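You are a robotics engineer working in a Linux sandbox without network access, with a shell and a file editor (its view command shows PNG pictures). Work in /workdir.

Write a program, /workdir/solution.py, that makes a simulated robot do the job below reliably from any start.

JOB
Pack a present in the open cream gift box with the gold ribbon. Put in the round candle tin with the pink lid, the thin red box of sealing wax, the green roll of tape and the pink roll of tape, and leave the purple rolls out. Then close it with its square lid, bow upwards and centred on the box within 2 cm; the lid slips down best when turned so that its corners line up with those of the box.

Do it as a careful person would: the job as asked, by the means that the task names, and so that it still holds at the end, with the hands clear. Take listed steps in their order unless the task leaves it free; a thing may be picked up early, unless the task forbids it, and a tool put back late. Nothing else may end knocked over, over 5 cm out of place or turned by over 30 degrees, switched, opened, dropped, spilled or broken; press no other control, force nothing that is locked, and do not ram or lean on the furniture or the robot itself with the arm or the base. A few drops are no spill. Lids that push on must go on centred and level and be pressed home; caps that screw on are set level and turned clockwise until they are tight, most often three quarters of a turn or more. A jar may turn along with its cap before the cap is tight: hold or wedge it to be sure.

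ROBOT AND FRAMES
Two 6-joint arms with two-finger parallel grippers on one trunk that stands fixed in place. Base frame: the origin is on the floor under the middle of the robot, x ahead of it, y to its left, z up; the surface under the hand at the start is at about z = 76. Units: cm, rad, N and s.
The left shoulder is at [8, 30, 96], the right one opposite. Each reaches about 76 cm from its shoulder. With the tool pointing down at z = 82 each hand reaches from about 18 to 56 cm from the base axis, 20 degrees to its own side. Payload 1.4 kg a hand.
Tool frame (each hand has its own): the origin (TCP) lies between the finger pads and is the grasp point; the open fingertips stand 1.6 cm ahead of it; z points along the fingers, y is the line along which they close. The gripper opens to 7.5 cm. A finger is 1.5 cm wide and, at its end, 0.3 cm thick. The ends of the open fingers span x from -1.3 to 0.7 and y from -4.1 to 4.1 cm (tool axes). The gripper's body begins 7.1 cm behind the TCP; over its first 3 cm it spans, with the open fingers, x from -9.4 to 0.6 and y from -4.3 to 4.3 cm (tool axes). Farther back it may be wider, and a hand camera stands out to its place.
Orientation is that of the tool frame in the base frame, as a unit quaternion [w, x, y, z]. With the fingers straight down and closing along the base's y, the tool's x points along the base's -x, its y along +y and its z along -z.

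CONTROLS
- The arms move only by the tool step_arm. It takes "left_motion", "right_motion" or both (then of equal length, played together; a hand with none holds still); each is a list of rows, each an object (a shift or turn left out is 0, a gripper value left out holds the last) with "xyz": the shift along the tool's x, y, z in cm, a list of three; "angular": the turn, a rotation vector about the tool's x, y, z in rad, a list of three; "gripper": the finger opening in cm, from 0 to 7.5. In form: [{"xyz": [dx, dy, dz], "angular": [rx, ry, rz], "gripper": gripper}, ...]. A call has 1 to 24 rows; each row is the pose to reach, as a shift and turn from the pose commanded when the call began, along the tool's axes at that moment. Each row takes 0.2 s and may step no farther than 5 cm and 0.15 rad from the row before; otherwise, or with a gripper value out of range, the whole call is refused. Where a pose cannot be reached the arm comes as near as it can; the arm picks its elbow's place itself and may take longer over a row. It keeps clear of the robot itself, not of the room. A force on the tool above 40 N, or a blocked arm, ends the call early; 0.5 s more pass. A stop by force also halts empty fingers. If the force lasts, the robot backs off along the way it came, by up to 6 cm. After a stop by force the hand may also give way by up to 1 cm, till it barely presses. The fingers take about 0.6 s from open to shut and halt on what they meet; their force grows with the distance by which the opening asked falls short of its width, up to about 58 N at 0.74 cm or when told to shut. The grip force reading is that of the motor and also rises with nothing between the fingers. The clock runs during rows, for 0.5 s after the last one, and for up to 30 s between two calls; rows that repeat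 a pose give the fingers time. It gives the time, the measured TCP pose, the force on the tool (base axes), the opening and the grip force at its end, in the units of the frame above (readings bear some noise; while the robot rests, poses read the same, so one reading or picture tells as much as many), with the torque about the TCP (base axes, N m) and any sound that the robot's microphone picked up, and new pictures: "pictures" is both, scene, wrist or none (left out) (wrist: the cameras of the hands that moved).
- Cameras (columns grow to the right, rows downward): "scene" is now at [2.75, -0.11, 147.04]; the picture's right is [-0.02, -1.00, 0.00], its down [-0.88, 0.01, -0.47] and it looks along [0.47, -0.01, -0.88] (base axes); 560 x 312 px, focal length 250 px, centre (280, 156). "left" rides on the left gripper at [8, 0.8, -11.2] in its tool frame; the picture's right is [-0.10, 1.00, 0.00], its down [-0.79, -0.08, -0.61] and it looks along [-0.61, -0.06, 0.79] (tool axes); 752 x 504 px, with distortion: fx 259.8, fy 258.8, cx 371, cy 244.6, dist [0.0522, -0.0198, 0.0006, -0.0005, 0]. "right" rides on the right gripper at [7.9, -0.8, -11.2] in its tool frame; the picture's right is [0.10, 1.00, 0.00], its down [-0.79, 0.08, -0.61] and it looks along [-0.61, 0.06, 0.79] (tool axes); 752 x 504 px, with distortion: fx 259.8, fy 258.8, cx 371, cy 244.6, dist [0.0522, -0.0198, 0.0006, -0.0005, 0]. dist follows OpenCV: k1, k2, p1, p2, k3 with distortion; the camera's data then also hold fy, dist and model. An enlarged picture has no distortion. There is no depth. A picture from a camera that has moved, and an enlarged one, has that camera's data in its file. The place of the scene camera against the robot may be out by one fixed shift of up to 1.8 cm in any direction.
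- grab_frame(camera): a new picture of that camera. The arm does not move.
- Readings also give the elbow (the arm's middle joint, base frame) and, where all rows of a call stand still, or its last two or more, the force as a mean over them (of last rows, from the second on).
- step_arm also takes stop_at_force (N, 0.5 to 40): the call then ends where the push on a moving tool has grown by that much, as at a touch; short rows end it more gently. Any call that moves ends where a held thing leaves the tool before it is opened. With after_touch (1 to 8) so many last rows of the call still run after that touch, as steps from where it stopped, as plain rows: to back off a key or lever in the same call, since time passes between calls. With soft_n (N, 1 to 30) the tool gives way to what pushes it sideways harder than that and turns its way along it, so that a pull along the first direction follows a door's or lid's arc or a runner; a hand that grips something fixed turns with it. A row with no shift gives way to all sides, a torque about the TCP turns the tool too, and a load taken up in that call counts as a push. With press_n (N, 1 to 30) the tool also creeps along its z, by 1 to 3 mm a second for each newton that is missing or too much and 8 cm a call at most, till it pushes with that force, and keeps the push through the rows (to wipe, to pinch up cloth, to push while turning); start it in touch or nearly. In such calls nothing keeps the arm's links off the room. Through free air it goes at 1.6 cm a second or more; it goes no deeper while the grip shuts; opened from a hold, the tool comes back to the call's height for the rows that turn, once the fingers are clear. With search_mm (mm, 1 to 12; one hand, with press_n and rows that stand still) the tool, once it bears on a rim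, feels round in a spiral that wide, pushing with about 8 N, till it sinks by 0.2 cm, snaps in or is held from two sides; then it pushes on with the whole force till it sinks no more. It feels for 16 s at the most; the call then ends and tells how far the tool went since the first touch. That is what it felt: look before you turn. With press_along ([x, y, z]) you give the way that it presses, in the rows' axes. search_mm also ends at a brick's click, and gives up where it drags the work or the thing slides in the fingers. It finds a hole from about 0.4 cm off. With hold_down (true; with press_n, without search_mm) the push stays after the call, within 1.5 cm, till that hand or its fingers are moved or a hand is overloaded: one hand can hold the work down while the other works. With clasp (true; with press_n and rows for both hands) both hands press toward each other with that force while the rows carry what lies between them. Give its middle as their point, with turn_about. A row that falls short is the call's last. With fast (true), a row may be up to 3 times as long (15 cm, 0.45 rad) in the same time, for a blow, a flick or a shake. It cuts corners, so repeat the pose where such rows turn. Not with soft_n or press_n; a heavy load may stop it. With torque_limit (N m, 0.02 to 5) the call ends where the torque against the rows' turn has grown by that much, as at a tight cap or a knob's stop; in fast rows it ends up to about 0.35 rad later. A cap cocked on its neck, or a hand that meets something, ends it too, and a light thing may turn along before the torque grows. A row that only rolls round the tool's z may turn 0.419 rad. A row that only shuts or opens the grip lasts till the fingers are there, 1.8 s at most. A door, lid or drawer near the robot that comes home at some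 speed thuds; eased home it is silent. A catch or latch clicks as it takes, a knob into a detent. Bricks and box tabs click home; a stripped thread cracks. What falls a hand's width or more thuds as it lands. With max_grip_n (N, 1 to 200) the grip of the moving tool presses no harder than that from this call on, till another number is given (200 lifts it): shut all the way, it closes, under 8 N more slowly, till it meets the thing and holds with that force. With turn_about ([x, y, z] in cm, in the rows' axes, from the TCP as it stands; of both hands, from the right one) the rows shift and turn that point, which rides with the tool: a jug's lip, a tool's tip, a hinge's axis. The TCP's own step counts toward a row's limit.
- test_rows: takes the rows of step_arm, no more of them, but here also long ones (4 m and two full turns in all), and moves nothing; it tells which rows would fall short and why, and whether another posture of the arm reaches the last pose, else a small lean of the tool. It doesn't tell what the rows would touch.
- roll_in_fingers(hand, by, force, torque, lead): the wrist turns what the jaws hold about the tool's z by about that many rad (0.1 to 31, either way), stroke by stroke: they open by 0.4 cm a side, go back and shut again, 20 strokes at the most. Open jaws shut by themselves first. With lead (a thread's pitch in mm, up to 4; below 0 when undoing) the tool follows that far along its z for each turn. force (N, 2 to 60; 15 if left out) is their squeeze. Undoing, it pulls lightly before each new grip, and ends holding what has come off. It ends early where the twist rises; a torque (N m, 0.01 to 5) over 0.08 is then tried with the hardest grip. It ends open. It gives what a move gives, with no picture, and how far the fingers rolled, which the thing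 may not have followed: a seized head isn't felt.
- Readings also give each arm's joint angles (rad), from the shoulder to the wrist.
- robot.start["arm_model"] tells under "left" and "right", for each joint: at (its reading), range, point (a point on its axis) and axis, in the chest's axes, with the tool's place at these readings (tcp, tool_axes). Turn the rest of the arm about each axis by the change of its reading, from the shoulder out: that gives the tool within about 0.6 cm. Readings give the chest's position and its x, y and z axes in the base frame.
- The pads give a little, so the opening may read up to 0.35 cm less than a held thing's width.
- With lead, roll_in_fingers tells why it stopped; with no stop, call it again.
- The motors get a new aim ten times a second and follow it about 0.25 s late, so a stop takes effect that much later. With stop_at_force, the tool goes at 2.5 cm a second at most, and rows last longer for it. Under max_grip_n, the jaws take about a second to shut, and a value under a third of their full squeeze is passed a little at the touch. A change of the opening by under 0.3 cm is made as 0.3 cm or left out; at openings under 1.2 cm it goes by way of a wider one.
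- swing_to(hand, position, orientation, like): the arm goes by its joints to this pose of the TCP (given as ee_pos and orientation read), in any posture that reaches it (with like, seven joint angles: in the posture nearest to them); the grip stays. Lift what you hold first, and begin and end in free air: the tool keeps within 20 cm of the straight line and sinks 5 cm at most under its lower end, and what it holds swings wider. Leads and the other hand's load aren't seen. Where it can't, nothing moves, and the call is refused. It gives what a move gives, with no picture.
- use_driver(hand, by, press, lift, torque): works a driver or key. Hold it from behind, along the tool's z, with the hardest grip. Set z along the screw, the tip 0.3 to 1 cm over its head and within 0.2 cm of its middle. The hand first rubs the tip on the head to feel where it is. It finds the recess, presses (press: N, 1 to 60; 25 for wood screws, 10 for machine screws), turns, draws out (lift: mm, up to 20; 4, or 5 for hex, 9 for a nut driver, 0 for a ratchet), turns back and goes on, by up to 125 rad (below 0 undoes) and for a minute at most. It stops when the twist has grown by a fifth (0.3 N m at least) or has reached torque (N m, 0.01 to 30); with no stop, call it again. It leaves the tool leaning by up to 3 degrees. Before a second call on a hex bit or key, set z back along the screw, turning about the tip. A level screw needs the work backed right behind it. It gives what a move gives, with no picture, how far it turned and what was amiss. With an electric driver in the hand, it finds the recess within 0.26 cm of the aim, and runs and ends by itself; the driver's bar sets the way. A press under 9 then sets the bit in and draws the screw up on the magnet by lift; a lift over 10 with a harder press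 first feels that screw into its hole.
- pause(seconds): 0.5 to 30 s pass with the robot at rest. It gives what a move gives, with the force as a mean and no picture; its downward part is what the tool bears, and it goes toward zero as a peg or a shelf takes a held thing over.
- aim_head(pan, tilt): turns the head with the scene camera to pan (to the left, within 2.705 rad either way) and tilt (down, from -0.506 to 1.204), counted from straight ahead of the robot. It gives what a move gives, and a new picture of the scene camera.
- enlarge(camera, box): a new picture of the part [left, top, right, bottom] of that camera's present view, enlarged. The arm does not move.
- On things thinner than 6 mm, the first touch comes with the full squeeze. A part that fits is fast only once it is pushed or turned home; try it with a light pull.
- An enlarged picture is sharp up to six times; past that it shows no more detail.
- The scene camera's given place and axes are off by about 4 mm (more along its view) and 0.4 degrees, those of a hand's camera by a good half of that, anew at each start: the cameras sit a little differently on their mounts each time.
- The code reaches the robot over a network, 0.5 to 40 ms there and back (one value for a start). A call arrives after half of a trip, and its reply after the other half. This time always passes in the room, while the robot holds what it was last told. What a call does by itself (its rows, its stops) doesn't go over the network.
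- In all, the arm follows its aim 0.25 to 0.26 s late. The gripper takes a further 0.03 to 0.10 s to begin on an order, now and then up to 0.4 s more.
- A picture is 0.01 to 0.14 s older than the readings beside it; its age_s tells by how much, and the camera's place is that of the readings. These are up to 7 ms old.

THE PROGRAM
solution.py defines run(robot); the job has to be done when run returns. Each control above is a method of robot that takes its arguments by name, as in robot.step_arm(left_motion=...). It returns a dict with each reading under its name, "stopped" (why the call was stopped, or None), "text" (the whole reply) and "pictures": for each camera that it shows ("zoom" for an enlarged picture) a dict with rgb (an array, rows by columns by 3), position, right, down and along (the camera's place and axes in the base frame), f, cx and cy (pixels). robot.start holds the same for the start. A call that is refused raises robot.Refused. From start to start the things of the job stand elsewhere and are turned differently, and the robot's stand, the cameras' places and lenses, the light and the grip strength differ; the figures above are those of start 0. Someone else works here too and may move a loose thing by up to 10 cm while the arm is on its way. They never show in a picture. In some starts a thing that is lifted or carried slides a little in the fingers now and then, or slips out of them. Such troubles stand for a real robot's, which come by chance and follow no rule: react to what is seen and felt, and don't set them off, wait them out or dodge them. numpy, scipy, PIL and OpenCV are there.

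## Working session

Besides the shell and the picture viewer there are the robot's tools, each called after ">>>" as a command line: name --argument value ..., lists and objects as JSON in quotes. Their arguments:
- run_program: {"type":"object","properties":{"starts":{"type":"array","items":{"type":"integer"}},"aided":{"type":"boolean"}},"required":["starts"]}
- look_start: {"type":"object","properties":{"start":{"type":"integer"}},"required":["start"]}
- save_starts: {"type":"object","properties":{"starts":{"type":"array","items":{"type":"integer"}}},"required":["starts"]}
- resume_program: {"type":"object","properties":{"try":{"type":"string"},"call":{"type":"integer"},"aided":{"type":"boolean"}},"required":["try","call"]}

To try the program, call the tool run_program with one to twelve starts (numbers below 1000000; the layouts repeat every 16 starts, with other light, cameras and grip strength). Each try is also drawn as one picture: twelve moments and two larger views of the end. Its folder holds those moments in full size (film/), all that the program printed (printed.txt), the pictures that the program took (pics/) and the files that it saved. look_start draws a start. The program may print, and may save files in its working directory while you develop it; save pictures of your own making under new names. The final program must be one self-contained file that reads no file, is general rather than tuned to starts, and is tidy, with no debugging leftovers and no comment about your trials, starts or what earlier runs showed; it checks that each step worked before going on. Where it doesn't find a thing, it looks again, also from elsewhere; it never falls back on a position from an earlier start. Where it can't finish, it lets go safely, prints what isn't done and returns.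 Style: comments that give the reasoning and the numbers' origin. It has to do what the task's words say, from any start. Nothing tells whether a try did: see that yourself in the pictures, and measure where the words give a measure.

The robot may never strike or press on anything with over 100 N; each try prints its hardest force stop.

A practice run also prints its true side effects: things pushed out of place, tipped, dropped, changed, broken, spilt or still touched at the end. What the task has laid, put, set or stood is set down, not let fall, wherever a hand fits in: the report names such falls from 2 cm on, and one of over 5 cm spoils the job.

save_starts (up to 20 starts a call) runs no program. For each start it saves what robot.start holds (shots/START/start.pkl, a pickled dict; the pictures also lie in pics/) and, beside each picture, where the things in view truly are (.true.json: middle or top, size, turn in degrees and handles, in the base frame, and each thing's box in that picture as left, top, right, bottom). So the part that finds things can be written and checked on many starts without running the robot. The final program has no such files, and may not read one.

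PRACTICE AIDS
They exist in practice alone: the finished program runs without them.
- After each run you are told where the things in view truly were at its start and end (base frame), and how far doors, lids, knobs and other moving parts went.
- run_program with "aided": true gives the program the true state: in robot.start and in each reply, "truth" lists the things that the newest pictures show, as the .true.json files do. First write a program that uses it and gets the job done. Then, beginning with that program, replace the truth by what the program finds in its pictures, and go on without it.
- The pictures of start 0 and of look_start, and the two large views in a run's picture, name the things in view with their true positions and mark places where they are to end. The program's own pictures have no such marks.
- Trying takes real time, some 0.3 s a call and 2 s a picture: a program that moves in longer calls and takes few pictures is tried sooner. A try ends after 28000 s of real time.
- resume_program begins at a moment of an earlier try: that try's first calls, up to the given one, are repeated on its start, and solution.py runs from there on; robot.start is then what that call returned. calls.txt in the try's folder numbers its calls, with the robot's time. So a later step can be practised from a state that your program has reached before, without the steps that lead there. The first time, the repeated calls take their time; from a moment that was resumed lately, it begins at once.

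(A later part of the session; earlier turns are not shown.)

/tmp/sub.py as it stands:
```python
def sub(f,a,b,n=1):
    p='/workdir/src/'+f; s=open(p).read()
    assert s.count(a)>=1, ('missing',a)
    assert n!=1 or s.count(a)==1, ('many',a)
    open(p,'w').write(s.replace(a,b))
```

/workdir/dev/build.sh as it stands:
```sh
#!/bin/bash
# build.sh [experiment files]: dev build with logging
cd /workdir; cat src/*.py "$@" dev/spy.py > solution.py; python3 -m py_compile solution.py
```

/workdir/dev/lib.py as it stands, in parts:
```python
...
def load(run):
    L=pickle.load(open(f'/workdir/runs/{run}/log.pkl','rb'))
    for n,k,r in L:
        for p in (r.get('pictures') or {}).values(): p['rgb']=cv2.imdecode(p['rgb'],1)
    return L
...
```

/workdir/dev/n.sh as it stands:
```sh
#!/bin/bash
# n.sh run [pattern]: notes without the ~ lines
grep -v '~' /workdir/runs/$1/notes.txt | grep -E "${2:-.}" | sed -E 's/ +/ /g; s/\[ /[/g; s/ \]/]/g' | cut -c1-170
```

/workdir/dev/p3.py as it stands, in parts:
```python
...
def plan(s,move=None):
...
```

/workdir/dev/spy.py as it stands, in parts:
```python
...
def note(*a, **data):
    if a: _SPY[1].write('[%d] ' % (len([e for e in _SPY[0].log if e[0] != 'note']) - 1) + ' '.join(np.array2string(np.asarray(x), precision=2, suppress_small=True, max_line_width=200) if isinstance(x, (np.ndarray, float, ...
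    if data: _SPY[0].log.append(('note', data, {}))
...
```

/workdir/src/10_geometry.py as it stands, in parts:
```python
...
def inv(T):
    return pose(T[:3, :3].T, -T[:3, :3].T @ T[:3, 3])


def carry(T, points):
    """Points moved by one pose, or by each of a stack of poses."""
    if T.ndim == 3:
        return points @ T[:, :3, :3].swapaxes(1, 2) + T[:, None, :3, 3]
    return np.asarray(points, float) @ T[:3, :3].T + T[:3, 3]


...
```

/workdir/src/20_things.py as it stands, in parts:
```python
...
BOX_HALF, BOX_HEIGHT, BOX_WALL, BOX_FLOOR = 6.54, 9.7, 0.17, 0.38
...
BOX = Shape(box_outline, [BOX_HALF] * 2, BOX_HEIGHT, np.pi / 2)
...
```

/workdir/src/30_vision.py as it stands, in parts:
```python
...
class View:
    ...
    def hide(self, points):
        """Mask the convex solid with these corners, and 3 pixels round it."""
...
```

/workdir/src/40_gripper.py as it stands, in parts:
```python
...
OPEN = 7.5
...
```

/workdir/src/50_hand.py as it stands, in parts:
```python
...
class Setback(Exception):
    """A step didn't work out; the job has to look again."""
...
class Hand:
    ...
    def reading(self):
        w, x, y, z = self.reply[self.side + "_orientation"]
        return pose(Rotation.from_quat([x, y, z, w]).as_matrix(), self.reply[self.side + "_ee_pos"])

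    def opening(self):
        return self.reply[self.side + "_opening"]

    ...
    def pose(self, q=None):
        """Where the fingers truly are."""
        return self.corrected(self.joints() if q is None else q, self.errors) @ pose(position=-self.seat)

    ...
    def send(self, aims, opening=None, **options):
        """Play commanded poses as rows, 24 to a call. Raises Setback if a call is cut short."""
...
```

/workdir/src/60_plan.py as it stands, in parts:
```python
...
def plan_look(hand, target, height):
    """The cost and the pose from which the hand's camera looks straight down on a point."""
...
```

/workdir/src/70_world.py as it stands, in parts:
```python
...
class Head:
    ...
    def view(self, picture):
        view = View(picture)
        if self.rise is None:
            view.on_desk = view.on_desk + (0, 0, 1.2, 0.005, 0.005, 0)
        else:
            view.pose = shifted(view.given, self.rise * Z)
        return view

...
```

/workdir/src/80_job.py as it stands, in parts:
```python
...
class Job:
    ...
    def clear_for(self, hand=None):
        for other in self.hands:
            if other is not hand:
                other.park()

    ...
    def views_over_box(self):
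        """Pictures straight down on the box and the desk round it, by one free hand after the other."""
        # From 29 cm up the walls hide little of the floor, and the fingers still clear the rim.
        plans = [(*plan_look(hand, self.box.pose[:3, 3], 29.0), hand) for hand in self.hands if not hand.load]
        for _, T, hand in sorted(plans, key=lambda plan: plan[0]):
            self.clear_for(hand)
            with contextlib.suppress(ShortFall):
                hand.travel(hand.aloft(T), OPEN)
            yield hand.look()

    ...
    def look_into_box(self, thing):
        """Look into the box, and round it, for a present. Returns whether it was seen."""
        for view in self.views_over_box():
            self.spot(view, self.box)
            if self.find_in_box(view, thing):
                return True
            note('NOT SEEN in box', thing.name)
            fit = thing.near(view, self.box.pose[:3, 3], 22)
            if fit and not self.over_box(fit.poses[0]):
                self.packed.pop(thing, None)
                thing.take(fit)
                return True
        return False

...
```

```bash
cd /workdir
sed -n '1,400p' runs/031_start3006/calls.txt | grep -nE 'pause|grab|aim_head' | sed -n '20,60p' | cut -c1-100; ls runs/031_start3006/pics | grep png | sed -n '40,110p' | tr '\n' ' '; cat dev/pp.py
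```

```text
79:79 115.3 s grab_frame
81:81 116.8 s grab_frame
83:83 118.8 s grab_frame
85:85 122.4 s grab_frame
86:86 122.5 s grab_frame
91:91 126.0 s grab_frame
92:92 126.0 s grab_frame
105:105 143.0 s grab_frame
107:107 153.2 s grab_frame
109:109 155.1 s grab_frame
114:114 165.5 s pause
118:118 172.0 s aim_head
124:124 175.0 s aim_head
128:128 176.7 s aim_head
133:133 183.8 s grab_frame
137:137 195.2 s grab_frame
138:138 196.8 s pause
140:140 202.5 s aim_head
146:146 205.6 s aim_head
150:150 207.4 s aim_head
155:155 214.5 s grab_frame
160:160 228.3 s grab_frame
161:161 230.0 s pause
164:164 238.1 s aim_head
170:170 241.2 s aim_head
173:173 243.0 s aim_head
178:178 250.1 s grab_frame
183:183 264.0 s grab_frame
184:184 265.6 s pause
187:187 273.7 s aim_head
193:193 276.6 s aim_head
196:196 278.3 s aim_head
201:201 285.3 s grab_frame
206:206 299.0 s grab_frame
207:207 300.7 s pause
210:210 308.7 s aim_head
217:217 311.6 s aim_head
220:220 313.3 s aim_head
225:225 317.4 s grab_frame
227:227 320.1 s grab_frame
229:229 324.7 s grab_frame
125_left.png 128_left.png 130_left.png 140_scene.png 141_zoom.png 142_zoom.png 143_zoom.png 144_zoom.png 145_zoom.png 146_scene.png 147_zoom.png 148_zoom.png 149_zoom.png 150_scene.png 151_zoom.png 152_zoom.png 155_left.png 160_right.png 164_scene.png 165_zoom.png 166_zoom.png 167_zoom.png 168_zoom.png 169_zoom.png 170_scene.png 171_zoom.png 172_zoom.png 173_zoom.png 174_scene.png 175_zoom.png 176_zoom.png 179_left.png 185_right.png 190_scene.png 191_zoom.png 192_zoom.png 193_zoom.png 194_zoom.png 195_zoom.png 196_scene.png 197_zoom.png 198_zoom.png 199_scene.png 200_zoom.png 201_zoom.png 204_left.png 210_right.png 215_scene.png 216_zoom.png 217_zoom.png 218_zoom.png 219_zoom.png 220_zoom.png 221_scene.png 222_zoom.png 223_zoom.png 224_scene.png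 225_zoom.png 226_zoom.png 229_left.png 235_right.png 239_scene.png 240_zoom.png 241_zoom.png 242_zoom.png 243_zoom.png 244_zoom.png 245_zoom.png 246_scene.png 247_zoom.png 248_zoom.png """pp.py run:call ... -> /tmp/a.png, pictures of several runs"""
exec(open('/workdir/dev/lib.py').read())
ims=[];C={}
for a in sys.argv[1:]:
    run,i=a.split(':'); run=glob.glob('/workdir/runs/'+run.replace('_','*_start'))[0].split('/')[-1]
    if run not in C: C[run]=[e for e in pickle.load(open(f'/workdir/runs/{run}/log.pkl','rb')) if e[0]!='note']
    for j in map(int,i.split(',')):
      for p in C[run][j][2]['pictures'].values():
        im=cv2.imdecode(p['rgb'],1)[...,::-1].copy(); im=cv2.resize(im,(520,int(520*im.shape[0]/im.shape[1]))); im=np.pad(im,((0,349-im.shape[0]),(0,0),(0,0)))
        cv2.putText(im,run[-7:]+':'+str(j),(5,25),0,.7,(0,255,255),2); ims.append(im)
c=min(3,len(ims))
while len(ims)%c: ims.append(ims[0]*0)
cv2.imwrite('/tmp/a.png',np.vstack([np.hstack(ims[i:i+c]) for i in range(0,len(ims),c)]))
```

View /workdir/runs/031_start3006/film.png

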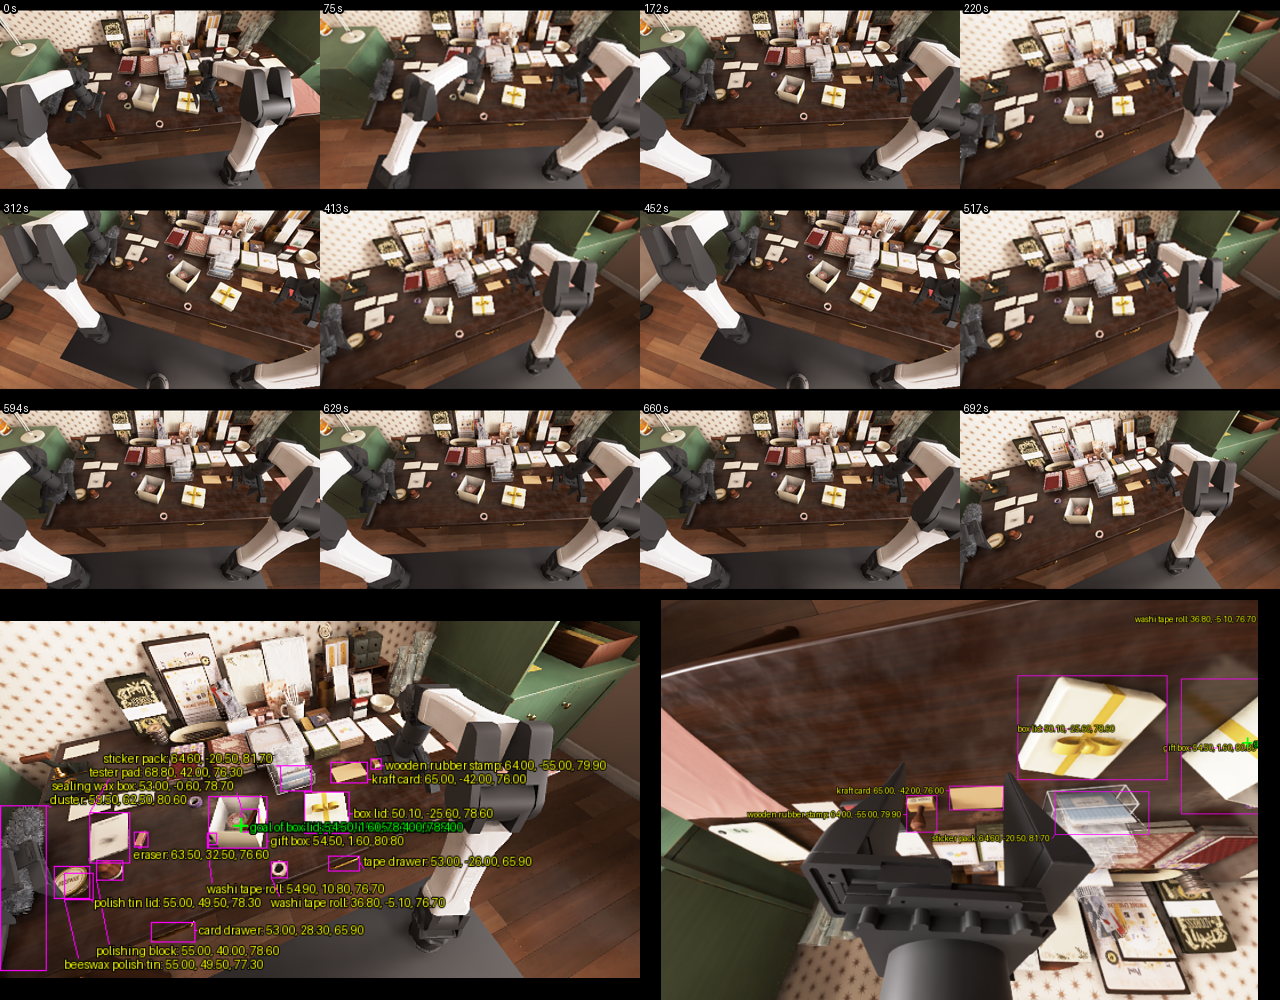

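```bash
cd /workdir && python3 - <<'E'
import cv2,numpy as np
d='runs/031_start3006/pics/'
ims=[cv2.resize(cv2.imread(d+n),(600,402)) for n in ('130_left.png','155_left.png','160_right.png','141_zoom.png')]
cv2.imwrite('/tmp/a.png',np.vstack([np.hstack(ims[:2]),np.hstack(ims[2:])]))
E
sed -n 108,118p runs/031_start3006/calls.txt
```

```text
108 155.1 s step_arm
109 155.1 s grab_frame
110 156.5 s step_arm
111 159.6 s step_arm
112 161.0 s step_arm
113 163.9 s step_arm
114 165.5 s pause
115 166.4 s step_arm
116 167.2 s swing_to
117 171.0 s step_arm
118 172.0 s aim_head
```

View /tmp/a.png

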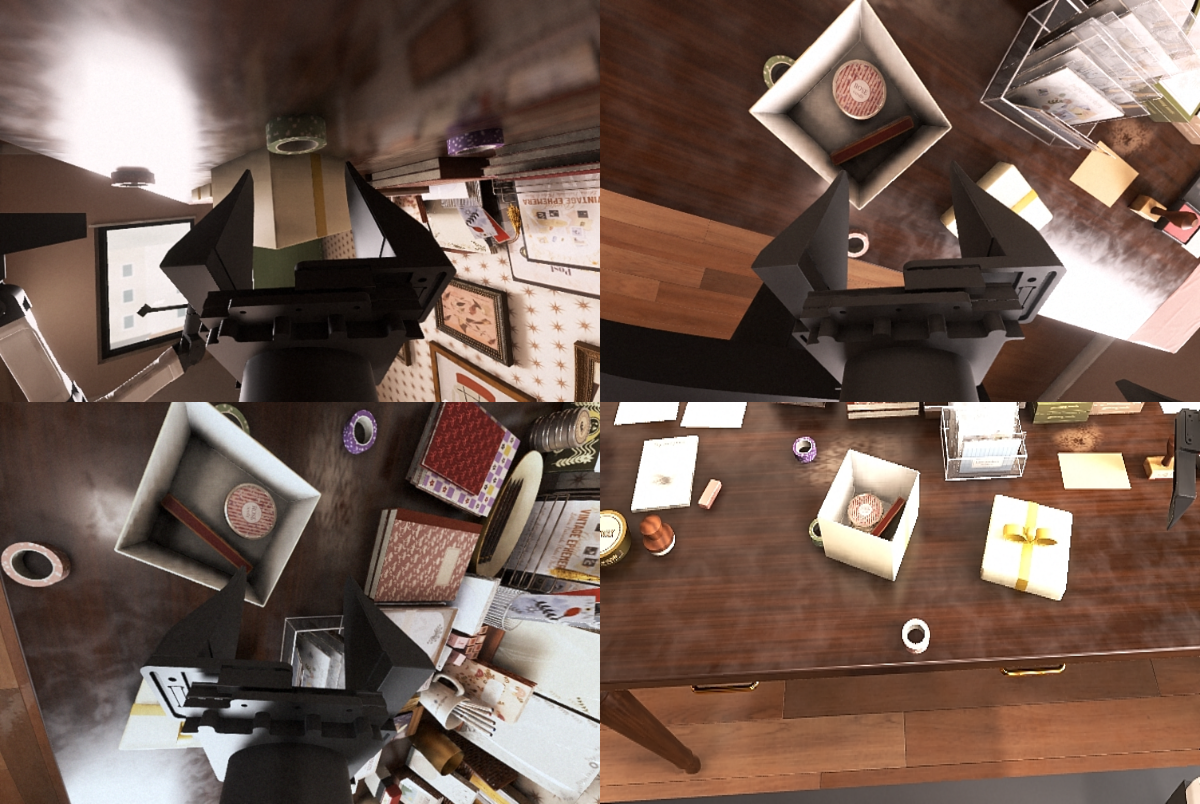

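```bash
cd /workdir && python3 - <<'E'
import sys; sys.path.insert(0,'/tmp')
from sub import sub
sub('80_job.py','''        """Pictures straight down on the box and the desk round it, by one free hand after the other."""
        # From 29 cm up the walls hide little of the floor, and the fingers still clear the rim.
        plans = [(*plan_look(hand, self.box.pose[:3, 3], 29.0), hand) for hand in self.hands if not hand.load]
        for _, T, hand in sorted(plans, key=lambda plan: plan[0]):
            self.clear_for(hand)
''','''        """Pictures straight down on the box, and then on the desk to either side, which its walls hid."""
        for aside in (0, 10, -10):
            # From 29 cm up the walls hide little of the floor, and the fingers still clear the rim.
            _, T, hand = min([(*plan_look(hand, self.box.pose[:3, 3] + aside * Y, 29.0), hand)
                              for hand in self.hands if not hand.load], key=lambda plan: plan[0])
            self.clear_for(hand)
''')
sub('80_job.py','''            note('NOT SEEN in box', thing.name)
''','''            note('NOT SEEN in box', thing.name)
            view.hide(carry(self.box.pose, BOX.foot + BOX_HEIGHT * Z))
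''')
E
cat dev/spy.py; ls dev; grep -n "def hide" -A8 src/30_vision.py | head -3
```

```text
import pickle as _pickle
class _Spy:
    def __init__(s, robot):
        s._r = robot; s.start = robot.start; s.Refused = robot.Refused; s.log = [('start', {}, s._slim(robot.start))]
    @staticmethod
    def _slim(r):
        r = dict(r)
        if r.get('pictures'):
            r['pictures'] = {k: {**v, 'rgb': cv2.imencode('.jpg', v['rgb'], [cv2.IMWRITE_JPEG_QUALITY, 98, cv2.IMWRITE_JPEG_SAMPLING_FACTOR, cv2.IMWRITE_JPEG_SAMPLING_FACTOR_444])[1]} for k, v in r['pictures'].items()}
        return r
    def __getattr__(s, name):
        def call(**kw):
            r = getattr(s._r, name)(**kw); s.log.append((name, kw, s._slim(r))); return r
        return call
_SPY = []
def note(*a, **data):
    if a: _SPY[1].write('[%d] ' % (len([e for e in _SPY[0].log if e[0] != 'note']) - 1) + ' '.join(np.array2string(np.asarray(x), precision=2, suppress_small=True, max_line_width=200) if isinstance(x, (np.ndarray, float, list)) else str(x) for x in a) + '\n'); _SPY[1].flush()
    if data: _SPY[0].log.append(('note', data, {}))
_run = run
def run(robot):
    _SPY[:] = [_Spy(robot), open('notes.txt', 'w')]
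    try:
        _run(_SPY[0])
    finally:
        _pickle.dump(_SPY[0].log, open('log.pkl', 'wb'))
build.sh
c1.py
e1.py
e2.py
e3.py
e4.py
end.py
f1.py
f2.py
f3.py
far.py
final.sh
fit0.py
g1.py
head.py
inbox.py
j1.py
k1.py
k2.py
kin.py
l1.py
lh.py
lh2.py
lib.py
mk.sh
mont.py
n.sh
opt.py
p1.py
p2.py
p3.py
pics.py
plot.py
poses.pkl
pp.py
reach.py
s.sh
slide.py
span.py
spy.py
steps.py
t1.py
t2.py
t3.py
tr.py
v1.py
v2.py
v3.py
v4.py
v5.py
v6.py
ve.py
vis.py
vt.py
x_body.py
x_drop.py
x_lean.py
x_lid.py
x_relay.py
xlib.py
52:    def hide(self, points):
53-        """Mask the convex solid with these corners, and 3 pixels round it."""
54-        points = np.vstack([points, (points[:, None] + points[None]).reshape(-1, 3) / 2])
```

>>> save_starts --starts '[3006]'

```text
shots/3006: start.pkl, pics/000_scene.true.json, pics/000_right.true.json, pics/000_left.true.json
```

```bash
cd /workdir && cat > dev/x_resume.py <<'E'

# dev only: begin in the middle of an earlier try
import pickle as _pk
_init0 = Job.__init__
def _xinit(job, robot):
    now = robot.start
    robot.start = _pk.load(open('/workdir/shots/3006/start.pkl', 'rb'))
    _init0(job, robot)
    for hand in job.hands:
        hand.reply = now; hand.aim = hand.reading(); hand.adrift = True
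Job.__init__ = _xinit
E
dev/build.sh dev/x_resume.py
```

```text
(no output)
```

>>> resume_program --try "031_start3006" --call 118 --aided true

```text
start 3006: the program ran to its end; ended at 388 s after 156 calls; force stops 0; side effects: none; picture: runs/033_start3006/film.png
truly, at the start (base frame, cm): rose candle tin middle [60.0, 18.0, 76.8], turned -90.0 degrees; gift box middle [54.5, 1.6, 80.8], turned 157.0 degrees; sealing wax box middle [40.0, 23.2, 78.3], turned -66.0 degrees; washi tape roll middle [51.9, 14.4, 76.7], turned 10.0 degrees; washi tape roll middle [36.8, -5.1, 76.7], turned 71.0 degrees; box lid middle [50.1, -25.6, 78.6], turned -108.0 degrees; rose tin lid middle [60.0, 18.0, 77.4], turned -90.0 degrees; card drawer middle [53.0, 28.3, 65.9], slid to 0.0 (shut 0.0, open 30.0); tape drawer middle [53.0, -26.0, 65.9], slid to 0.0 (shut 0.0, open 30.0); polish tin lid middle [55.0, 49.5, 78.3], turned -90.0 degrees; eraser middle [63.5, 32.5, 76.6], turned -20.0 degrees; beeswax polish tin middle [55.0, 49.5, 77.3], turned -90.0 degrees; sticker pack middle [64.6, -20.5, 81.7], turned -90.0 degrees; sticker pack middle [67.4, -20.0, 81.9], turned -90.0 degrees; kraft card middle [65.0, -42.0, 76.0], turned -93.0 degrees; sticker pack middle [68.8, -19.5, 82.1], turned -90.0 degrees
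truly, at the end (base frame, cm): gift box middle [54.7, 1.8, 80.8], turned 158.0 degrees; sealing wax box middle [53.2, -0.5, 78.7], turned -128.0 degrees; washi tape roll middle [57.7, 2.4, 79.0], turned -145.0 degrees; washi tape roll middle [58.8, 2.5, 80.5], turned 114.0 degrees; box lid middle [54.7, 1.7, 85.7], turned -112.0 degrees; polishing block middle [55.0, 40.0, 78.6], turned -90.0 degrees; polish tin lid middle [55.0, 49.5, 78.3], turned -90.0 degrees; beeswax polish tin middle [55.0, 49.5, 77.3], turned -90.0 degrees; duster middle [58.5, 62.5, 80.6], turned 0.0 degrees; kraft card middle [65.0, -42.0, 76.0], turned -93.0 degrees; wooden rubber stamp middle [64.0, -55.0, 79.9], turned -90.0 degrees; eraser middle [63.5, 32.5, 76.6], turned -20.0 degrees; card drawer middle [53.0, 28.3, 65.9], slid to 0.0 (shut 0.0, open 30.0); tester pad middle [68.8, 42.0, 76.3], turned -86.0 degrees; sticker pack middle [64.6, -20.5, 81.7], turned -90.0 degrees; tape drawer middle [53.0, -26.0, 65.9], slid to 0.0 (shut 0.0, open 30.0)
truly, parts that move: card drawer slides from 0 (shut) to 300 (open) mm: 0 at the start, 0 to 0 on the way, 0 at the end; tape drawer slides from 0 (shut) to 300 (open) mm: 0 at the start, 0 to 0 on the way, 0 at the end; bow notebook cover turns from 0 (shut) to 180 (open) degrees: -0 at the start, -0 to -0 on the way, -0 at the end
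Done: the four presents are in the box and its lid is on.
```

```bash
cd /workdir && dev/n.sh 033_start3006 'SETBACK|spot|PACK|MISS|NOT SEEN|in box|shut|lid on' | cut -c1-130 | head -40
```

```text
[25] MISSING sealing wax
[25] MISSING green tape
[39] spot gift box [53.69 2.57 75.73] [-0.09 0.26 -0.27] 0.27 [0.97] [1.]
[40] spot lid [48.99 -24.58 76.04] [-0.23 0.29 0.04] 0.38 [1.] [1.]
[54] spot gift box [53.75 2.58 75.6] [0.06 0.02 -0.12] 0.07 [0.97] [1.]
[57] spot gift box [53.36 2.37 75.77] [-0.4 -0.22 0.17] 0.46 [1.] [0.89]
[57] in box candle tin [2.32 -2.39 0.04] 1.17 [1.] [1.]
[59] spot gift box [53.32 2.29 75.89] [-0.04 -0.07 0.12] 0.09 [1.] [0.88]
[59] in box sealing wax [-2.62 0.52 0.21] 0.72 [0.81] [1.]
[61] spot gift box [53.34 2.39 75.93] [0.03 0.1 0.04] 0.11 [1.] [0.88]
[61] NOT SEEN in box green tape
[61] PACK green tape left 50. 0.67 0.27
[63] spot green tape [53.88 11.74 75.79] [0.14 0.18 -0.2] 0.22 [0.94] [1.]
[65] spot green tape [53.94 11.71 75.72] [0.06 -0.03 -0.07] 0.07 [0.98] [1.]
[70] shut green tape 4.14 19.7
[75] spot gift box [53.55 2.31 75.91] [0.21 -0.08 -0.02] 0.28 [0.94] [0.73]
[78] spot gift box [53.63 2.51 75.84] [0.07 0.2 -0.07] 0.24 [0.96] [0.6]
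[92] spot gift box [53.19 2.2 75.85] [-0.43 -0.31 0.] 0.55 [1.] [0.93]
[92] in box green tape [1.7 -2.59 1.7] 0.87 [1.] [1.]
[92] PACK pink tape left 40. 0.07 0.07
[94] spot pink tape [35.55 -4.15 75.93] [-0.42 0.16 -0.07] 0.45 [0.96] [1.]
[96] spot pink tape [35.56 -4.11 75.9] [0.01 0.04 -0.03] 0.05 [0.94] [1.]
[100] shut pink tape 4.1 19.2
[104] spot gift box [53.64 2.39 75.78] [0.45 0.19 -0.07] 0.49 [0.93] [0.69]
[107] spot gift box [53.69 2.42 75.8] [0.05 0.03 0.02] 0.08 [0.9] [0.48]
[121] spot gift box [53.2 2.19 75.87] [-0.49 -0.24 0.07] 0.55 [1.] [0.93]
[121] in box pink tape [2.12 -3.48 3.74] 0.19 [0.98] [1.]
[121] PACK lid right 50. 0.1 0.05
[125] spot gift box [53.69 2.25 76.03] [0.49 0.06 0.16] 0.52 [1.] [0.71]
[127] spot lid [49.21 -25.13 76.05] [0.22 -0.55 0.01] 0.61 [0.89] [0.7]
[129] spot lid [49.28 -25.17 75.99] [0.06 -0.04 -0.06] 0.1 [0.91] [0.89]
[132] shut lid 1.71 18.4
[156] lid on box [-0.08 0.08 7.09] 0.59 0.04 [0.72] [1.] [0.34] True
```

```bash
cd /workdir && cat dev/x_drop.py; for r in 026_start1002 026_start1007 027_start1013 031_start3005 031_start3011; do echo $r; grep -B4 -m3 pause runs/$r/calls.txt | tail -n +3 | awk '{printf "%s:%s:%s ", $1,$2,$4} END{print ""}'; done
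```

```text
_rng = np.random.default_rng()
_dropped = {}
_play = Hand.play
def _xplay(hand, postures, opening=None, pace=3.5):
    t = hand.load
    if t is not None and opening is None and len(postures) > 6 and t.name not in _dropped:
        _dropped[t.name] = 1
        share = _rng.choice([0.12, 0.25, 0.5, 0.8, 1.0])
        _play(hand, postures[:max(1, int(share * len(postures)))], None, pace)
        note('XDROP', t.name, float(share), (hand.pose() @ inv(hand.grip))[:3, 3])
        hand.send([hand.aim] * 3, min(hand.opening() + 0.7, OPEN))
        hand.send([hand.aim] * 3, 0)
        raise Setback("dropped")
    _play(hand, postures, opening, pace)
Hand.play = _xplay
026_start1002
77:111.1:step_arm 78:114.4:step_arm 79:115.9:step_arm 80:118.4:step_arm 81:119.9:pause 
026_start1007
163:263.6:grab_frame 164:265.5:step_arm 165:265.6:grab_frame 166:268.1:step_arm 167:269.6:pause 
027_start1013
168:250.4:grab_frame 169:251.7:step_arm 170:251.8:grab_frame 171:254.2:step_arm 172:255.7:pause 
031_start3005
78:117.6:grab_frame 79:119.0:step_arm 80:119.0:grab_frame 81:121.5:step_arm 82:123.0:pause 
031_start3011
139:210.7:grab_frame 140:212.4:step_arm 141:213.1:step_arm 142:213.1:grab_frame 143:214.7:pause --:: 196:293.8:grab_frame 197:298.2:step_arm 198:299.5:step_arm 199:303.0:step_arm 200:304.5:pause 
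```

```bash
cd /workdir && cat > dev/x_drop.py <<'E'

_rng = np.random.default_rng()
_dropped = {}
_play = Hand.play
def _xplay(hand, postures, opening=None, pace=3.5):
    t = hand.load
    if t is not None and opening is None and len(postures) > 4 and t.name not in _dropped:
        if (t.name, 0) not in _dropped and _rng.random() < 0.3:
            _dropped[t.name, 0] = 1  # on the way across instead
            return _play(hand, postures, opening, pace)
        _dropped[t.name] = 1
        share = _rng.uniform(0.1, 0.7) if (t.name, 0) in _dropped else _rng.uniform(0.4, 1.1)
        _play(hand, postures[:max(1, int(share * len(postures)))], None, pace)
        note('XDROP', t.name, float(share), (hand.pose() @ inv(hand.grip))[:3, 3])
        hand.send([hand.aim] * 3, min(hand.opening() + 0.4, OPEN))
        hand.send([hand.aim] * 3, 0)
        raise Setback("dropped")
    _play(hand, postures, opening, pace)
Hand.play = _xplay
import builtins as _b
def print(*a):
    if not a[0].startswith("Looking"): _b.print(*a)
E
dev/build.sh dev/x_drop.py
```

```text
(no output)
```

>>> run_program --starts '[0,1,2,6,7,10,11,15]' --aided true

```text
start 0: the program ran to its end; ended at 805 s after 522 calls; force stops 0; side effects: gift box lid was dropped, not set down; picture: runs/034_start0/film.png
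truly, at the start (base frame, cm): rose candle tin middle [55.0, 18.0, 76.8], turned -90.0 degrees; gift box middle [48.4, 0.8, 80.8], turned -90.0 degrees; sealing wax box middle [38.1, 16.7, 78.3], turned 61.0 degrees; washi tape roll middle [34.9, 1.8, 76.7], turned 8.0 degrees; washi tape roll middle [35.5, -7.0, 76.7], turned -22.0 degrees; box lid middle [42.1, -20.1, 78.6], turned -159.0 degrees; polishing block middle [50.0, 40.0, 78.6], turned -90.0 degrees; rose tin lid middle [55.0, 18.0, 77.4], turned -90.0 degrees; eraser middle [58.5, 32.5, 76.6], turned -20.0 degrees; sticker pack middle [59.6, -20.5, 81.7], turned -90.0 degrees; card drawer middle [48.0, 28.3, 65.9], slid to 0.0 (shut 0.0, open 30.0); polish tin lid middle [50.0, 49.5, 78.3], turned -90.0 degrees; tape drawer middle [48.0, -26.0, 65.9], slid to 0.0 (shut 0.0, open 30.0); beeswax polish tin middle [50.0, 49.5, 77.3], turned -90.0 degrees; sticker pack middle [62.4, -20.0, 81.9], turned -90.0 degrees; kraft card middle [60.0, -42.0, 76.0], turned -93.0 degrees
truly, at the end (base frame, cm): rose candle tin middle [50.8, 3.3, 77.2], turned -67.0 degrees; gift box middle [48.4, 0.9, 80.8], turned -90.0 degrees; sealing wax box middle [47.7, -0.2, 78.7], turned 50.0 degrees; washi tape roll middle [50.4, 3.8, 79.0], turned -1.0 degrees; washi tape roll middle [50.0, 3.9, 80.5], turned 39.0 degrees; box lid middle [48.5, -20.1, 78.7], turned -175.0 degrees; polishing block middle [50.0, 40.0, 78.6], turned -90.0 degrees; polish tin lid middle [50.0, 49.5, 78.3], turned -90.0 degrees; beeswax polish tin middle [50.0, 49.5, 77.3], turned -90.0 degrees; eraser middle [58.5, 32.5, 76.6], turned -20.0 degrees; duster middle [53.5, 62.5, 80.6], turned 0.0 degrees; wooden rubber stamp middle [59.0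, -55.0, 79.9], turned -90.0 degrees; kraft card middle [60.0, -42.0, 76.0], turned -93.0 degrees; tester pad middle [63.8, 42.0, 76.3], turned -86.0 degrees; card drawer middle [48.0, 28.3, 65.9], slid to 0.0 (shut 0.0, open 30.0); sticker pack middle [59.6, -20.5, 81.7], turned -90.0 degrees
truly, parts that move: card drawer slides from 0 (shut) to 300 (open) mm: 0 at the start, 0 to 0 on the way, 0 at the end; tape drawer slides from 0 (shut) to 300 (open) mm: 0 at the start, 0 to 0 on the way, 0 at the end; bow notebook cover turns from 0 (shut) to 180 (open) degrees: -0 at the start, -0 to -0 on the way, -0 at the end
Not done: the box isn't closed

start 1: the program ran to its end; ended at 511 s after 344 calls; force stops 0; side effects: none; picture: runs/034_start1/film.png
truly, at the start (base frame, cm): rose candle tin middle [60.0, 13.0, 76.8], turned -90.0 degrees; gift box middle [58.4, -4.6, 80.8], turned 59.0 degrees; sealing wax box middle [41.6, 1.6, 78.3], turned 151.0 degrees; washi tape roll middle [35.0, -8.2, 76.7], turned 160.0 degrees; washi tape roll middle [38.4, -18.8, 76.7], turned 74.0 degrees; box lid middle [52.5, -39.3, 78.6], turned -92.0 degrees; polishing block middle [55.0, 35.0, 78.6], turned -90.0 degrees; polish tin lid middle [55.0, 44.5, 78.3], turned -90.0 degrees; beeswax polish tin middle [55.0, 44.5, 77.3], turned -90.0 degrees; tape drawer middle [53.0, -31.0, 65.9], slid to 0.0 (shut 0.0, open 30.0); sticker pack middle [64.6, -25.5, 81.7], turned -90.0 degrees; eraser middle [63.5, 27.5, 76.6], turned -20.0 degrees; card drawer middle [53.0, 23.3, 65.9], slid to 0.0 (shut 0.0, open 30.0); rose tin lid middle [60.0, 13.0, 77.4], turned -90.0 degrees; sticker pack middle [67.4, -25.0, 81.9], turned -90.0 degrees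; sticker pack middle [68.8, -24.5, 82.1], turned -90.0 degrees
truly, at the end (base frame, cm): gift box middle [58.9, -4.3, 80.8], turned 57.0 degrees; sealing wax box middle [60.3, -2.3, 78.7], turned 79.0 degrees; washi tape roll middle [59.5, -6.1, 79.0], turned 176.0 degrees; washi tape roll middle [59.3, -6.0, 80.5], turned 96.0 degrees; box lid middle [58.8, -4.4, 85.7], turned 57.0 degrees; polish tin lid middle [55.0, 44.5, 78.3], turned -90.0 degrees; beeswax polish tin middle [55.0, 44.5, 77.3], turned -90.0 degrees; polishing block middle [55.0, 35.0, 78.6], turned -90.0 degrees; duster middle [58.5, 57.5, 80.6], turned 0.0 degrees; kraft card middle [65.0, -47.0, 76.0], turned -93.0 degrees; sticker pack middle [64.6, -25.5, 81.7], turned -90.0 degrees; tape drawer middle [53.0, -31.0, 65.9], slid to 0.0 (shut 0.0, open 30.0); eraser middle [63.5, 27.5, 76.6], turned -20.0 degrees; wooden rubber stamp middle [64.0, -60.0, 79.9], turned -90.0 degrees; sticker pack middle [67.4, -25.0, 81.9], turned -90.0 degrees; tester pad middle [68.8, 37.0, 76.3], turned -86.0 degrees
truly, parts that move: tape drawer slides from 0 (shut) to 300 (open) mm: 0 at the start, 0 to 0 on the way, 0 at the end; card drawer slides from 0 (shut) to 300 (open) mm: 0 at the start, 0 to 0 on the way, 0 at the end; bow notebook cover turns from 0 (shut) to 180 (open) degrees: -0 at the start, -0 to -0 on the way, -0 at the end
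Done: the four presents are in the box and its lid is on.

start 2: the program ran to its end; ended at 546 s after 343 calls; force stops 0; side effects: none; picture: runs/034_start2/film.png
truly, at the start (base frame, cm): rose candle tin middle [50.0, 18.0, 76.8], turned -90.0 degrees; gift box middle [49.2, 0.3, 80.8], turned -152.0 degrees; sealing wax box middle [27.0, 26.1, 78.3], turned -154.0 degrees; washi tape roll middle [28.4, 11.6, 76.7], turned 37.0 degrees; washi tape roll middle [27.0, -2.1, 76.7], turned 34.0 degrees; box lid middle [32.8, -21.7, 78.6], turned 82.0 degrees; polishing block middle [45.0, 40.0, 78.6], turned -90.0 degrees; eraser middle [53.5, 32.5, 76.6], turned -20.0 degrees; sticker pack middle [54.6, -20.5, 81.7], turned -90.0 degrees; rose tin lid middle [50.0, 18.0, 77.4], turned -90.0 degrees; sticker pack middle [57.4, -20.0, 81.9], turned -90.0 degrees; polish tin lid middle [45.0, 49.5, 78.3], turned -90.0 degrees; sticker pack middle [58.8, -19.5, 82.1], turned -90.0 degrees; card drawer middle [43.0, 28.3, 65.9], slid to 0.0 (shut 0.0, open 30.0); kraft card middle [55.0, -42.0, 76.0], turned -93.0 degrees; tape drawer middle [43.0, -26.0, 65.9], slid to 0.0 (shut 0.0, open 30.0)
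truly, at the end (base frame, cm): gift box middle [49.5, 0.5, 80.8], turned -151.0 degrees; box lid middle [49.4, 0.4, 85.7], turned 29.0 degrees; polishing block middle [45.0, 40.0, 78.6], turned -90.0 degrees; polish tin lid middle [45.0, 49.5, 78.3], turned -90.0 degrees; beeswax polish tin middle [45.0, 49.5, 77.3], turned -90.0 degrees; kraft card middle [55.0, -42.0, 76.0], turned -93.0 degrees; eraser middle [53.5, 32.5, 76.6], turned -20.0 degrees; wooden rubber stamp middle [54.0, -55.0, 79.9], turned -90.0 degrees; duster middle [48.5, 62.5, 80.6], turned 0.0 degrees; tester pad middle [58.8, 42.0, 76.3], turned -86.0 degrees; sticker pack middle [54.6, -20.5, 81.7], turned -90.0 degrees; sticker pack middle [57.4, -20.0, 81.9], turned -90.0 degrees; card drawer middle [43.0, 28.3, 65.9], slid to 0.0 (shut 0.0, open 30.0); sticker pack middle [58.8, -19.5, 82.1], turned -90.0 degrees; tape drawer middle [43.0, -26.0, 65.9], slid to 0.0 (shut 0.0, open 30.0); sticker pack middle [63.2, -21.8, 82.5], turned -90.0 degrees
truly, parts that move: card drawer slides from 0 (shut) to 300 (open) mm: 0 at the start, 0 to 0 on the way, 0 at the end; tape drawer slides from 0 (shut) to 300 (open) mm: 0 at the start, 0 to 0 on the way, 0 at the end; bow notebook cover turns from 0 (shut) to 180 (open) degrees: -0 at the start, -0 to -0 on the way, -0 at the end
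Done: the four presents are in the box and its lid is on.

start 6: the program ran to its end; ended at 535 s after 346 calls; force stops 0; side effects: none; picture: runs/034_start6/film.png
truly, at the start (base frame, cm): rose candle tin middle [60.0, 18.0, 76.8], turned -90.0 degrees; gift box middle [59.9, 0.0, 80.8], turned 138.0 degrees; sealing wax box middle [46.3, 27.6, 78.3], turned -101.0 degrees; washi tape roll middle [37.2, 12.9, 76.7], turned -71.0 degrees; washi tape roll middle [39.3, -2.1, 76.7], turned -13.0 degrees; box lid middle [46.9, -21.5, 78.6], turned -74.0 degrees; rose tin lid middle [60.0, 18.0, 77.4], turned -90.0 degrees; card drawer middle [53.0, 28.3, 65.9], slid to 0.0 (shut 0.0, open 30.0); tape drawer middle [53.0, -26.0, 65.9], slid to 0.0 (shut 0.0, open 30.0); polish tin lid middle [55.0, 49.5, 78.3], turned -90.0 degrees; eraser middle [63.5, 32.5, 76.6], turned -20.0 degrees; beeswax polish tin middle [55.0, 49.5, 77.3], turned -90.0 degrees; sticker pack middle [64.6, -20.5, 81.7], turned -90.0 degrees; sticker pack middle [67.4, -20.0, 81.9], turned -90.0 degrees; kraft card middle [65.0, -42.0, 76.0], turned -93.0 degrees; sticker pack middle [68.8, -19.5, 82.1], turned -90.0 degrees
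truly, at the end (base frame, cm): gift box middle [60.6, 0.1, 80.8], turned 139.0 degrees; box lid middle [60.5, 0.1, 85.7], turned -41.0 degrees; polishing block middle [55.0, 40.0, 78.6], turned -90.0 degrees; polish tin lid middle [55.0, 49.5, 78.3], turned -90.0 degrees; beeswax polish tin middle [55.0, 49.5, 77.3], turned -90.0 degrees; duster middle [58.5, 62.5, 80.6], turned 0.0 degrees; eraser middle [63.5, 32.5, 76.6], turned -20.0 degrees; wooden rubber stamp middle [64.0, -55.0, 79.9], turned -90.0 degrees; kraft card middle [65.0, -42.0, 76.0], turned -93.0 degrees; card drawer middle [53.0, 28.3, 65.9], slid to 0.0 (shut 0.0, open 30.0); tester pad middle [68.8, 42.0, 76.3], turned -86.0 degrees; sticker pack middle [64.6, -20.5, 81.7], turned -90.0 degrees; tape drawer middle [53.0, -26.0, 65.9], slid to 0.0 (shut 0.0, open 30.0); sticker pack middle [67.4, -20.0, 81.9], turned -90.0 degrees; sticker pack middle [68.8, -19.5, 82.1], turned -90.0 degrees; sticker pack middle [70.2, -18.7, 81.7], turned -90.0 degrees
truly, parts that move: card drawer slides from 0 (shut) to 300 (open) mm: 0 at the start, 0 to 0 on the way, 0 at the end; tape drawer slides from 0 (shut) to 300 (open) mm: 0 at the start, 0 to 0 on the way, 0 at the end; bow notebook cover turns from 0 (shut) to 180 (open) degrees: -0 at the start, -0 to -0 on the way, -0 at the end
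Done: the four presents are in the box and its lid is on.

start 7: the program ran to its end; ended at 512 s after 319 calls; force stops 0; side effects: none; picture: runs/034_start7/film.png
truly, at the start (base frame, cm): rose candle tin middle [50.0, 13.0, 76.8], turned -90.0 degrees; gift box middle [42.5, -10.0, 80.8], turned -29.0 degrees; sealing wax box middle [29.0, 8.9, 78.3], turned -34.0 degrees; washi tape roll middle [38.2, 7.0, 76.7], turned -78.0 degrees; washi tape roll middle [27.1, -14.2, 76.7], turned -3.0 degrees; box lid middle [35.8, -30.4, 78.6], turned 90.0 degrees; polishing block middle [45.0, 35.0, 78.6], turned -90.0 degrees; sticker pack middle [54.6, -25.5, 81.7], turned -90.0 degrees; polish tin lid middle [45.0, 44.5, 78.3], turned -90.0 degrees; eraser middle [53.5, 27.5, 76.6], turned -20.0 degrees; beeswax polish tin middle [45.0, 44.5, 77.3], turned -90.0 degrees; sticker pack middle [57.4, -25.0, 81.9], turned -90.0 degrees; sticker pack middle [58.8, -24.5, 82.1], turned -90.0 degrees; sticker pack middle [60.2, -23.7, 81.7], turned -90.0 degrees; rose tin lid middle [50.0, 13.0, 77.4], turned -90.0 degrees; tape drawer middle [43.0, -31.0, 65.9], slid to 0.0 (shut 0.0, open 30.0)
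truly, at the end (base frame, cm): gift box middle [43.6, -9.4, 80.8], turned -30.0 degrees; sealing wax box middle [41.9, -8.2, 78.7], turned -57.0 degrees; washi tape roll middle [46.1, -11.8, 79.0], turned -8.0 degrees; washi tape roll middle [45.8, -11.9, 80.5], turned -109.0 degrees; box lid middle [43.5, -9.4, 85.7], turned 61.0 degrees; polish tin lid middle [45.0, 44.5, 78.3], turned -90.0 degrees; beeswax polish tin middle [45.0, 44.5, 77.3], turned -90.0 degrees; polishing block middle [45.0, 35.0, 78.6], turned -90.0 degrees; duster middle [48.5, 57.5, 80.6], turned 0.0 degrees; kraft card middle [55.0, -47.0, 76.0], turned -93.0 degrees; sticker pack middle [54.6, -25.5, 81.7], turned -90.0 degrees; sticker pack middle [57.4, -25.0, 81.9], turned -90.0 degrees; eraser middle [53.5, 27.5, 76.6], turned -20.0 degrees; tester pad middle [58.8, 37.0, 76.3], turned -86.0 degrees; sticker pack middle [58.8, -24.5, 82.1], turned -90.0 degrees; wooden rubber stamp middle [54.0, -60.0, 79.9], turned -90.0 degrees
truly, parts that move: tape drawer slides from 0 (shut) to 300 (open) mm: 0 at the start, 0 to 0 on the way, 0 at the end; card drawer slides from 0 (shut) to 300 (open) mm: 0 at the start, 0 to 0 on the way, 0 at the end; bow notebook cover turns from 0 (shut) to 180 (open) degrees: -0 at the start, -0 to -0 on the way, -0 at the end
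Done: the four presents are in the box and its lid is on.

start 10: the program ran to its end; ended at 498 s after 338 calls; force stops 0; side effects: none; picture: runs/034_start10/film.png
truly, at the start (base frame, cm): gift box middle [52.8, -6.9, 80.8], turned 96.0 degrees; sealing wax box middle [47.8, 10.7, 78.3], turned 128.0 degrees; washi tape roll middle [35.5, 4.3, 76.7], turned 120.0 degrees; washi tape roll middle [40.4, -9.5, 76.7], turned -115.0 degrees; box lid middle [40.5, -28.9, 78.6], turned 54.0 degrees; polishing block middle [55.0, 35.0, 78.6], turned -90.0 degrees; polish tin lid middle [55.0, 44.5, 78.3], turned -90.0 degrees; beeswax polish tin middle [55.0, 44.5, 77.3], turned -90.0 degrees; tape drawer middle [53.0, -31.0, 65.9], slid to 0.0 (shut 0.0, open 30.0); sticker pack middle [64.6, -25.5, 81.7], turned -90.0 degrees; eraser middle [63.5, 27.5, 76.6], turned -20.0 degrees; card drawer middle [53.0, 23.3, 65.9], slid to 0.0 (shut 0.0, open 30.0); sticker pack middle [67.4, -25.0, 81.9], turned -90.0 degrees; rose tin lid middle [60.0, 13.0, 77.4], turned -90.0 degrees; sticker pack middle [68.8, -24.5, 82.1], turned -90.0 degrees; duster middle [58.5, 57.5, 80.6], turned 0.0 degrees
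truly, at the end (base frame, cm): gift box middle [53.1, -6.3, 80.8], turned 96.0 degrees; sealing wax box middle [54.2, -8.1, 78.9], turned -31.0 degrees; washi tape roll middle [54.7, -7.7, 80.4], turned 65.0 degrees; washi tape roll middle [55.1, -7.4, 81.9], turned -115.0 degrees; box lid middle [53.1, -6.4, 85.7], turned 7.0 degrees; polish tin lid middle [55.0, 44.5, 78.3], turned -90.0 degrees; beeswax polish tin middle [55.0, 44.5, 77.3], turned -90.0 degrees; polishing block middle [55.0, 35.0, 78.6], turned -90.0 degrees; duster middle [58.5, 57.5, 80.6], turned 0.0 degrees; kraft card middle [65.0, -47.0, 76.0], turned -93.0 degrees; sticker pack middle [64.6, -25.5, 81.7], turned -90.0 degrees; eraser middle [63.5, 27.5, 76.6], turned -20.0 degrees; tape drawer middle [53.0, -31.0, 65.9], slid to 0.0 (shut 0.0, open 30.0); wooden rubber stamp middle [64.0, -60.0, 79.9], turned -90.0 degrees; sticker pack middle [67.4, -25.0, 81.9], turned -90.0 degrees; tester pad middle [68.8, 37.0, 76.3], turned -86.0 degrees
truly, parts that move: tape drawer slides from 0 (shut) to 300 (open) mm: 0 at the start, 0 to 0 on the way, 0 at the end; card drawer slides from 0 (shut) to 300 (open) mm: 0 at the start, 0 to 0 on the way, 0 at the end; bow notebook cover turns from 0 (shut) to 180 (open) degrees: -0 at the start, -0 to -0 on the way, -0 at the end
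Done: the four presents are in the box and its lid is on.

start 11: the program ran to its end; ended at 474 s after 318 calls; force stops 0; side effects: none; picture: runs/034_start11/film.png
truly, at the start (base frame, cm): rose candle tin middle [60.0, 18.0, 76.8], turned -90.0 degrees; gift box middle [54.1, 3.7, 80.8], turned -97.0 degrees; sealing wax box middle [38.1, 16.1, 78.3], turned -74.0 degrees; washi tape roll middle [48.9, 17.0, 76.7], turned -87.0 degrees; washi tape roll middle [36.9, -4.8, 76.7], turned 82.0 degrees; box lid middle [39.3, -20.5, 78.6], turned 92.0 degrees; rose tin lid middle [60.0, 18.0, 77.4], turned -90.0 degrees; card drawer middle [53.0, 28.3, 65.9], slid to 0.0 (shut 0.0, open 30.0); tape drawer middle [53.0, -26.0, 65.9], slid to 0.0 (shut 0.0, open 30.0); polish tin lid middle [55.0, 49.5, 78.3], turned -90.0 degrees; eraser middle [63.5, 32.5, 76.6], turned -20.0 degrees; beeswax polish tin middle [55.0, 49.5, 77.3], turned -90.0 degrees; sticker pack middle [64.6, -20.5, 81.7], turned -90.0 degrees; sticker pack middle [67.4, -20.0, 81.9], turned -90.0 degrees; kraft card middle [65.0, -42.0, 76.0], turned -93.0 degrees; sticker pack middle [68.8, -19.5, 82.1], turned -90.0 degrees
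truly, at the end (base frame, cm): gift box middle [54.3, 3.2, 80.8], turned -97.0 degrees; box lid middle [54.2, 3.2, 85.7], turned 172.0 degrees; polishing block middle [55.0, 40.0, 78.6], turned -90.0 degrees; polish tin lid middle [55.0, 49.5, 78.3], turned -90.0 degrees; beeswax polish tin middle [55.0, 49.5, 77.3], turned -90.0 degrees; duster middle [58.5, 62.5, 80.6], turned 0.0 degrees; eraser middle [63.5, 32.5, 76.6], turned -20.0 degrees; kraft card middle [65.0, -42.0, 76.0], turned -93.0 degrees; wooden rubber stamp middle [64.0, -55.0, 79.9], turned -90.0 degrees; tester pad middle [68.8, 42.0, 76.3], turned -86.0 degrees; card drawer middle [53.0, 28.3, 65.9], slid to 0.0 (shut 0.0, open 30.0); sticker pack middle [64.6, -20.5, 81.7], turned -90.0 degrees; tape drawer middle [53.0, -26.0, 65.9], slid to 0.0 (shut 0.0, open 30.0); sticker pack middle [67.4, -20.0, 81.9], turned -90.0 degrees; sticker pack middle [68.8, -19.5, 82.1], turned -90.0 degrees; sticker pack middle [70.2, -18.7, 81.7], turned -90.0 degrees
truly, parts that move: card drawer slides from 0 (shut) to 300 (open) mm: 0 at the start, 0 to 0 on the way, 0 at the end; tape drawer slides from 0 (shut) to 300 (open) mm: 0 at the start, 0 to 0 on the way, 0 at the end; bow notebook cover turns from 0 (shut) to 180 (open) degrees: -0 at the start, -0 to -0 on the way, -0 at the end
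Done: the four presents are in the box and its lid is on.

start 15: the program ran to its end; ended at 501 s after 327 calls; force stops 0; side effects: none; picture: runs/034_start15/film.png
truly, at the start (base frame, cm): rose candle tin middle [55.0, 23.0, 76.8], turned -90.0 degrees; gift box middle [49.2, 6.5, 80.8], turned -114.0 degrees; sealing wax box middle [35.1, 30.6, 78.3], turned 48.0 degrees; washi tape roll middle [32.5, 15.5, 76.7], turned -165.0 degrees; washi tape roll middle [33.4, -10.2, 76.7], turned -15.0 degrees; box lid middle [40.6, -26.0, 78.6], turned 61.0 degrees; rose tin lid middle [55.0, 23.0, 77.4], turned -90.0 degrees; polishing block middle [50.0, 45.0, 78.6], turned -90.0 degrees; eraser middle [58.5, 37.5, 76.6], turned -20.0 degrees; card drawer middle [48.0, 33.3, 65.9], slid to 0.0 (shut 0.0, open 30.0); kraft card middle [60.0, -37.0, 76.0], turned -93.0 degrees; sticker pack middle [59.6, -15.5, 81.7], turned -90.0 degrees; tape drawer middle [48.0, -21.0, 65.9], slid to 0.0 (shut 0.0, open 30.0); sticker pack middle [62.4, -15.0, 81.9], turned -90.0 degrees; polish tin lid middle [50.0, 54.5, 78.3], turned -90.0 degrees; beeswax polish tin middle [50.0, 54.5, 77.3], turned -90.0 degrees
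truly, at the end (base frame, cm): rose candle tin middle [47.2, 7.2, 77.4], turned 22.0 degrees; gift box middle [49.6, 6.7, 80.8], turned -114.0 degrees; sealing wax box middle [52.5, 5.8, 78.7], turned -6.0 degrees; washi tape roll middle [48.3, 7.0, 79.0], turned -165.0 degrees; washi tape roll middle [48.3, 6.7, 80.5], turned 12.0 degrees; box lid middle [49.6, 6.6, 85.7], turned 66.0 degrees; polishing block middle [50.0, 45.0, 78.6], turned -90.0 degrees; polish tin lid middle [50.0, 54.5, 78.3], turned -90.0 degrees; beeswax polish tin middle [50.0, 54.5, 77.3], turned -90.0 degrees; wooden rubber stamp middle [59.0, -50.0, 79.9], turned -90.0 degrees; eraser middle [58.5, 37.5, 76.6], turned -20.0 degrees; kraft card middle [60.0, -37.0, 76.0], turned -93.0 degrees; duster middle [53.5, 67.5, 80.6], turned 0.0 degrees; card drawer middle [48.0, 33.3, 65.9], slid to 0.0 (shut 0.0, open 30.0); tester pad middle [63.8, 47.0, 76.3], turned -86.0 degrees; sticker pack middle [59.6, -15.5, 81.7], turned -90.0 degrees
truly, parts that move: card drawer slides from 0 (shut) to 300 (open) mm: 0 at the start, 0 to 0 on the way, 0 at the end; tape drawer slides from 0 (shut) to 300 (open) mm: 0 at the start, 0 to 0 on the way, 0 at the end; bow notebook cover turns from 0 (shut) to 180 (open) degrees: -0 at the start, -0 to -0 on the way, -0 at the end
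Done: the four presents are in the box and its lid is on.
```

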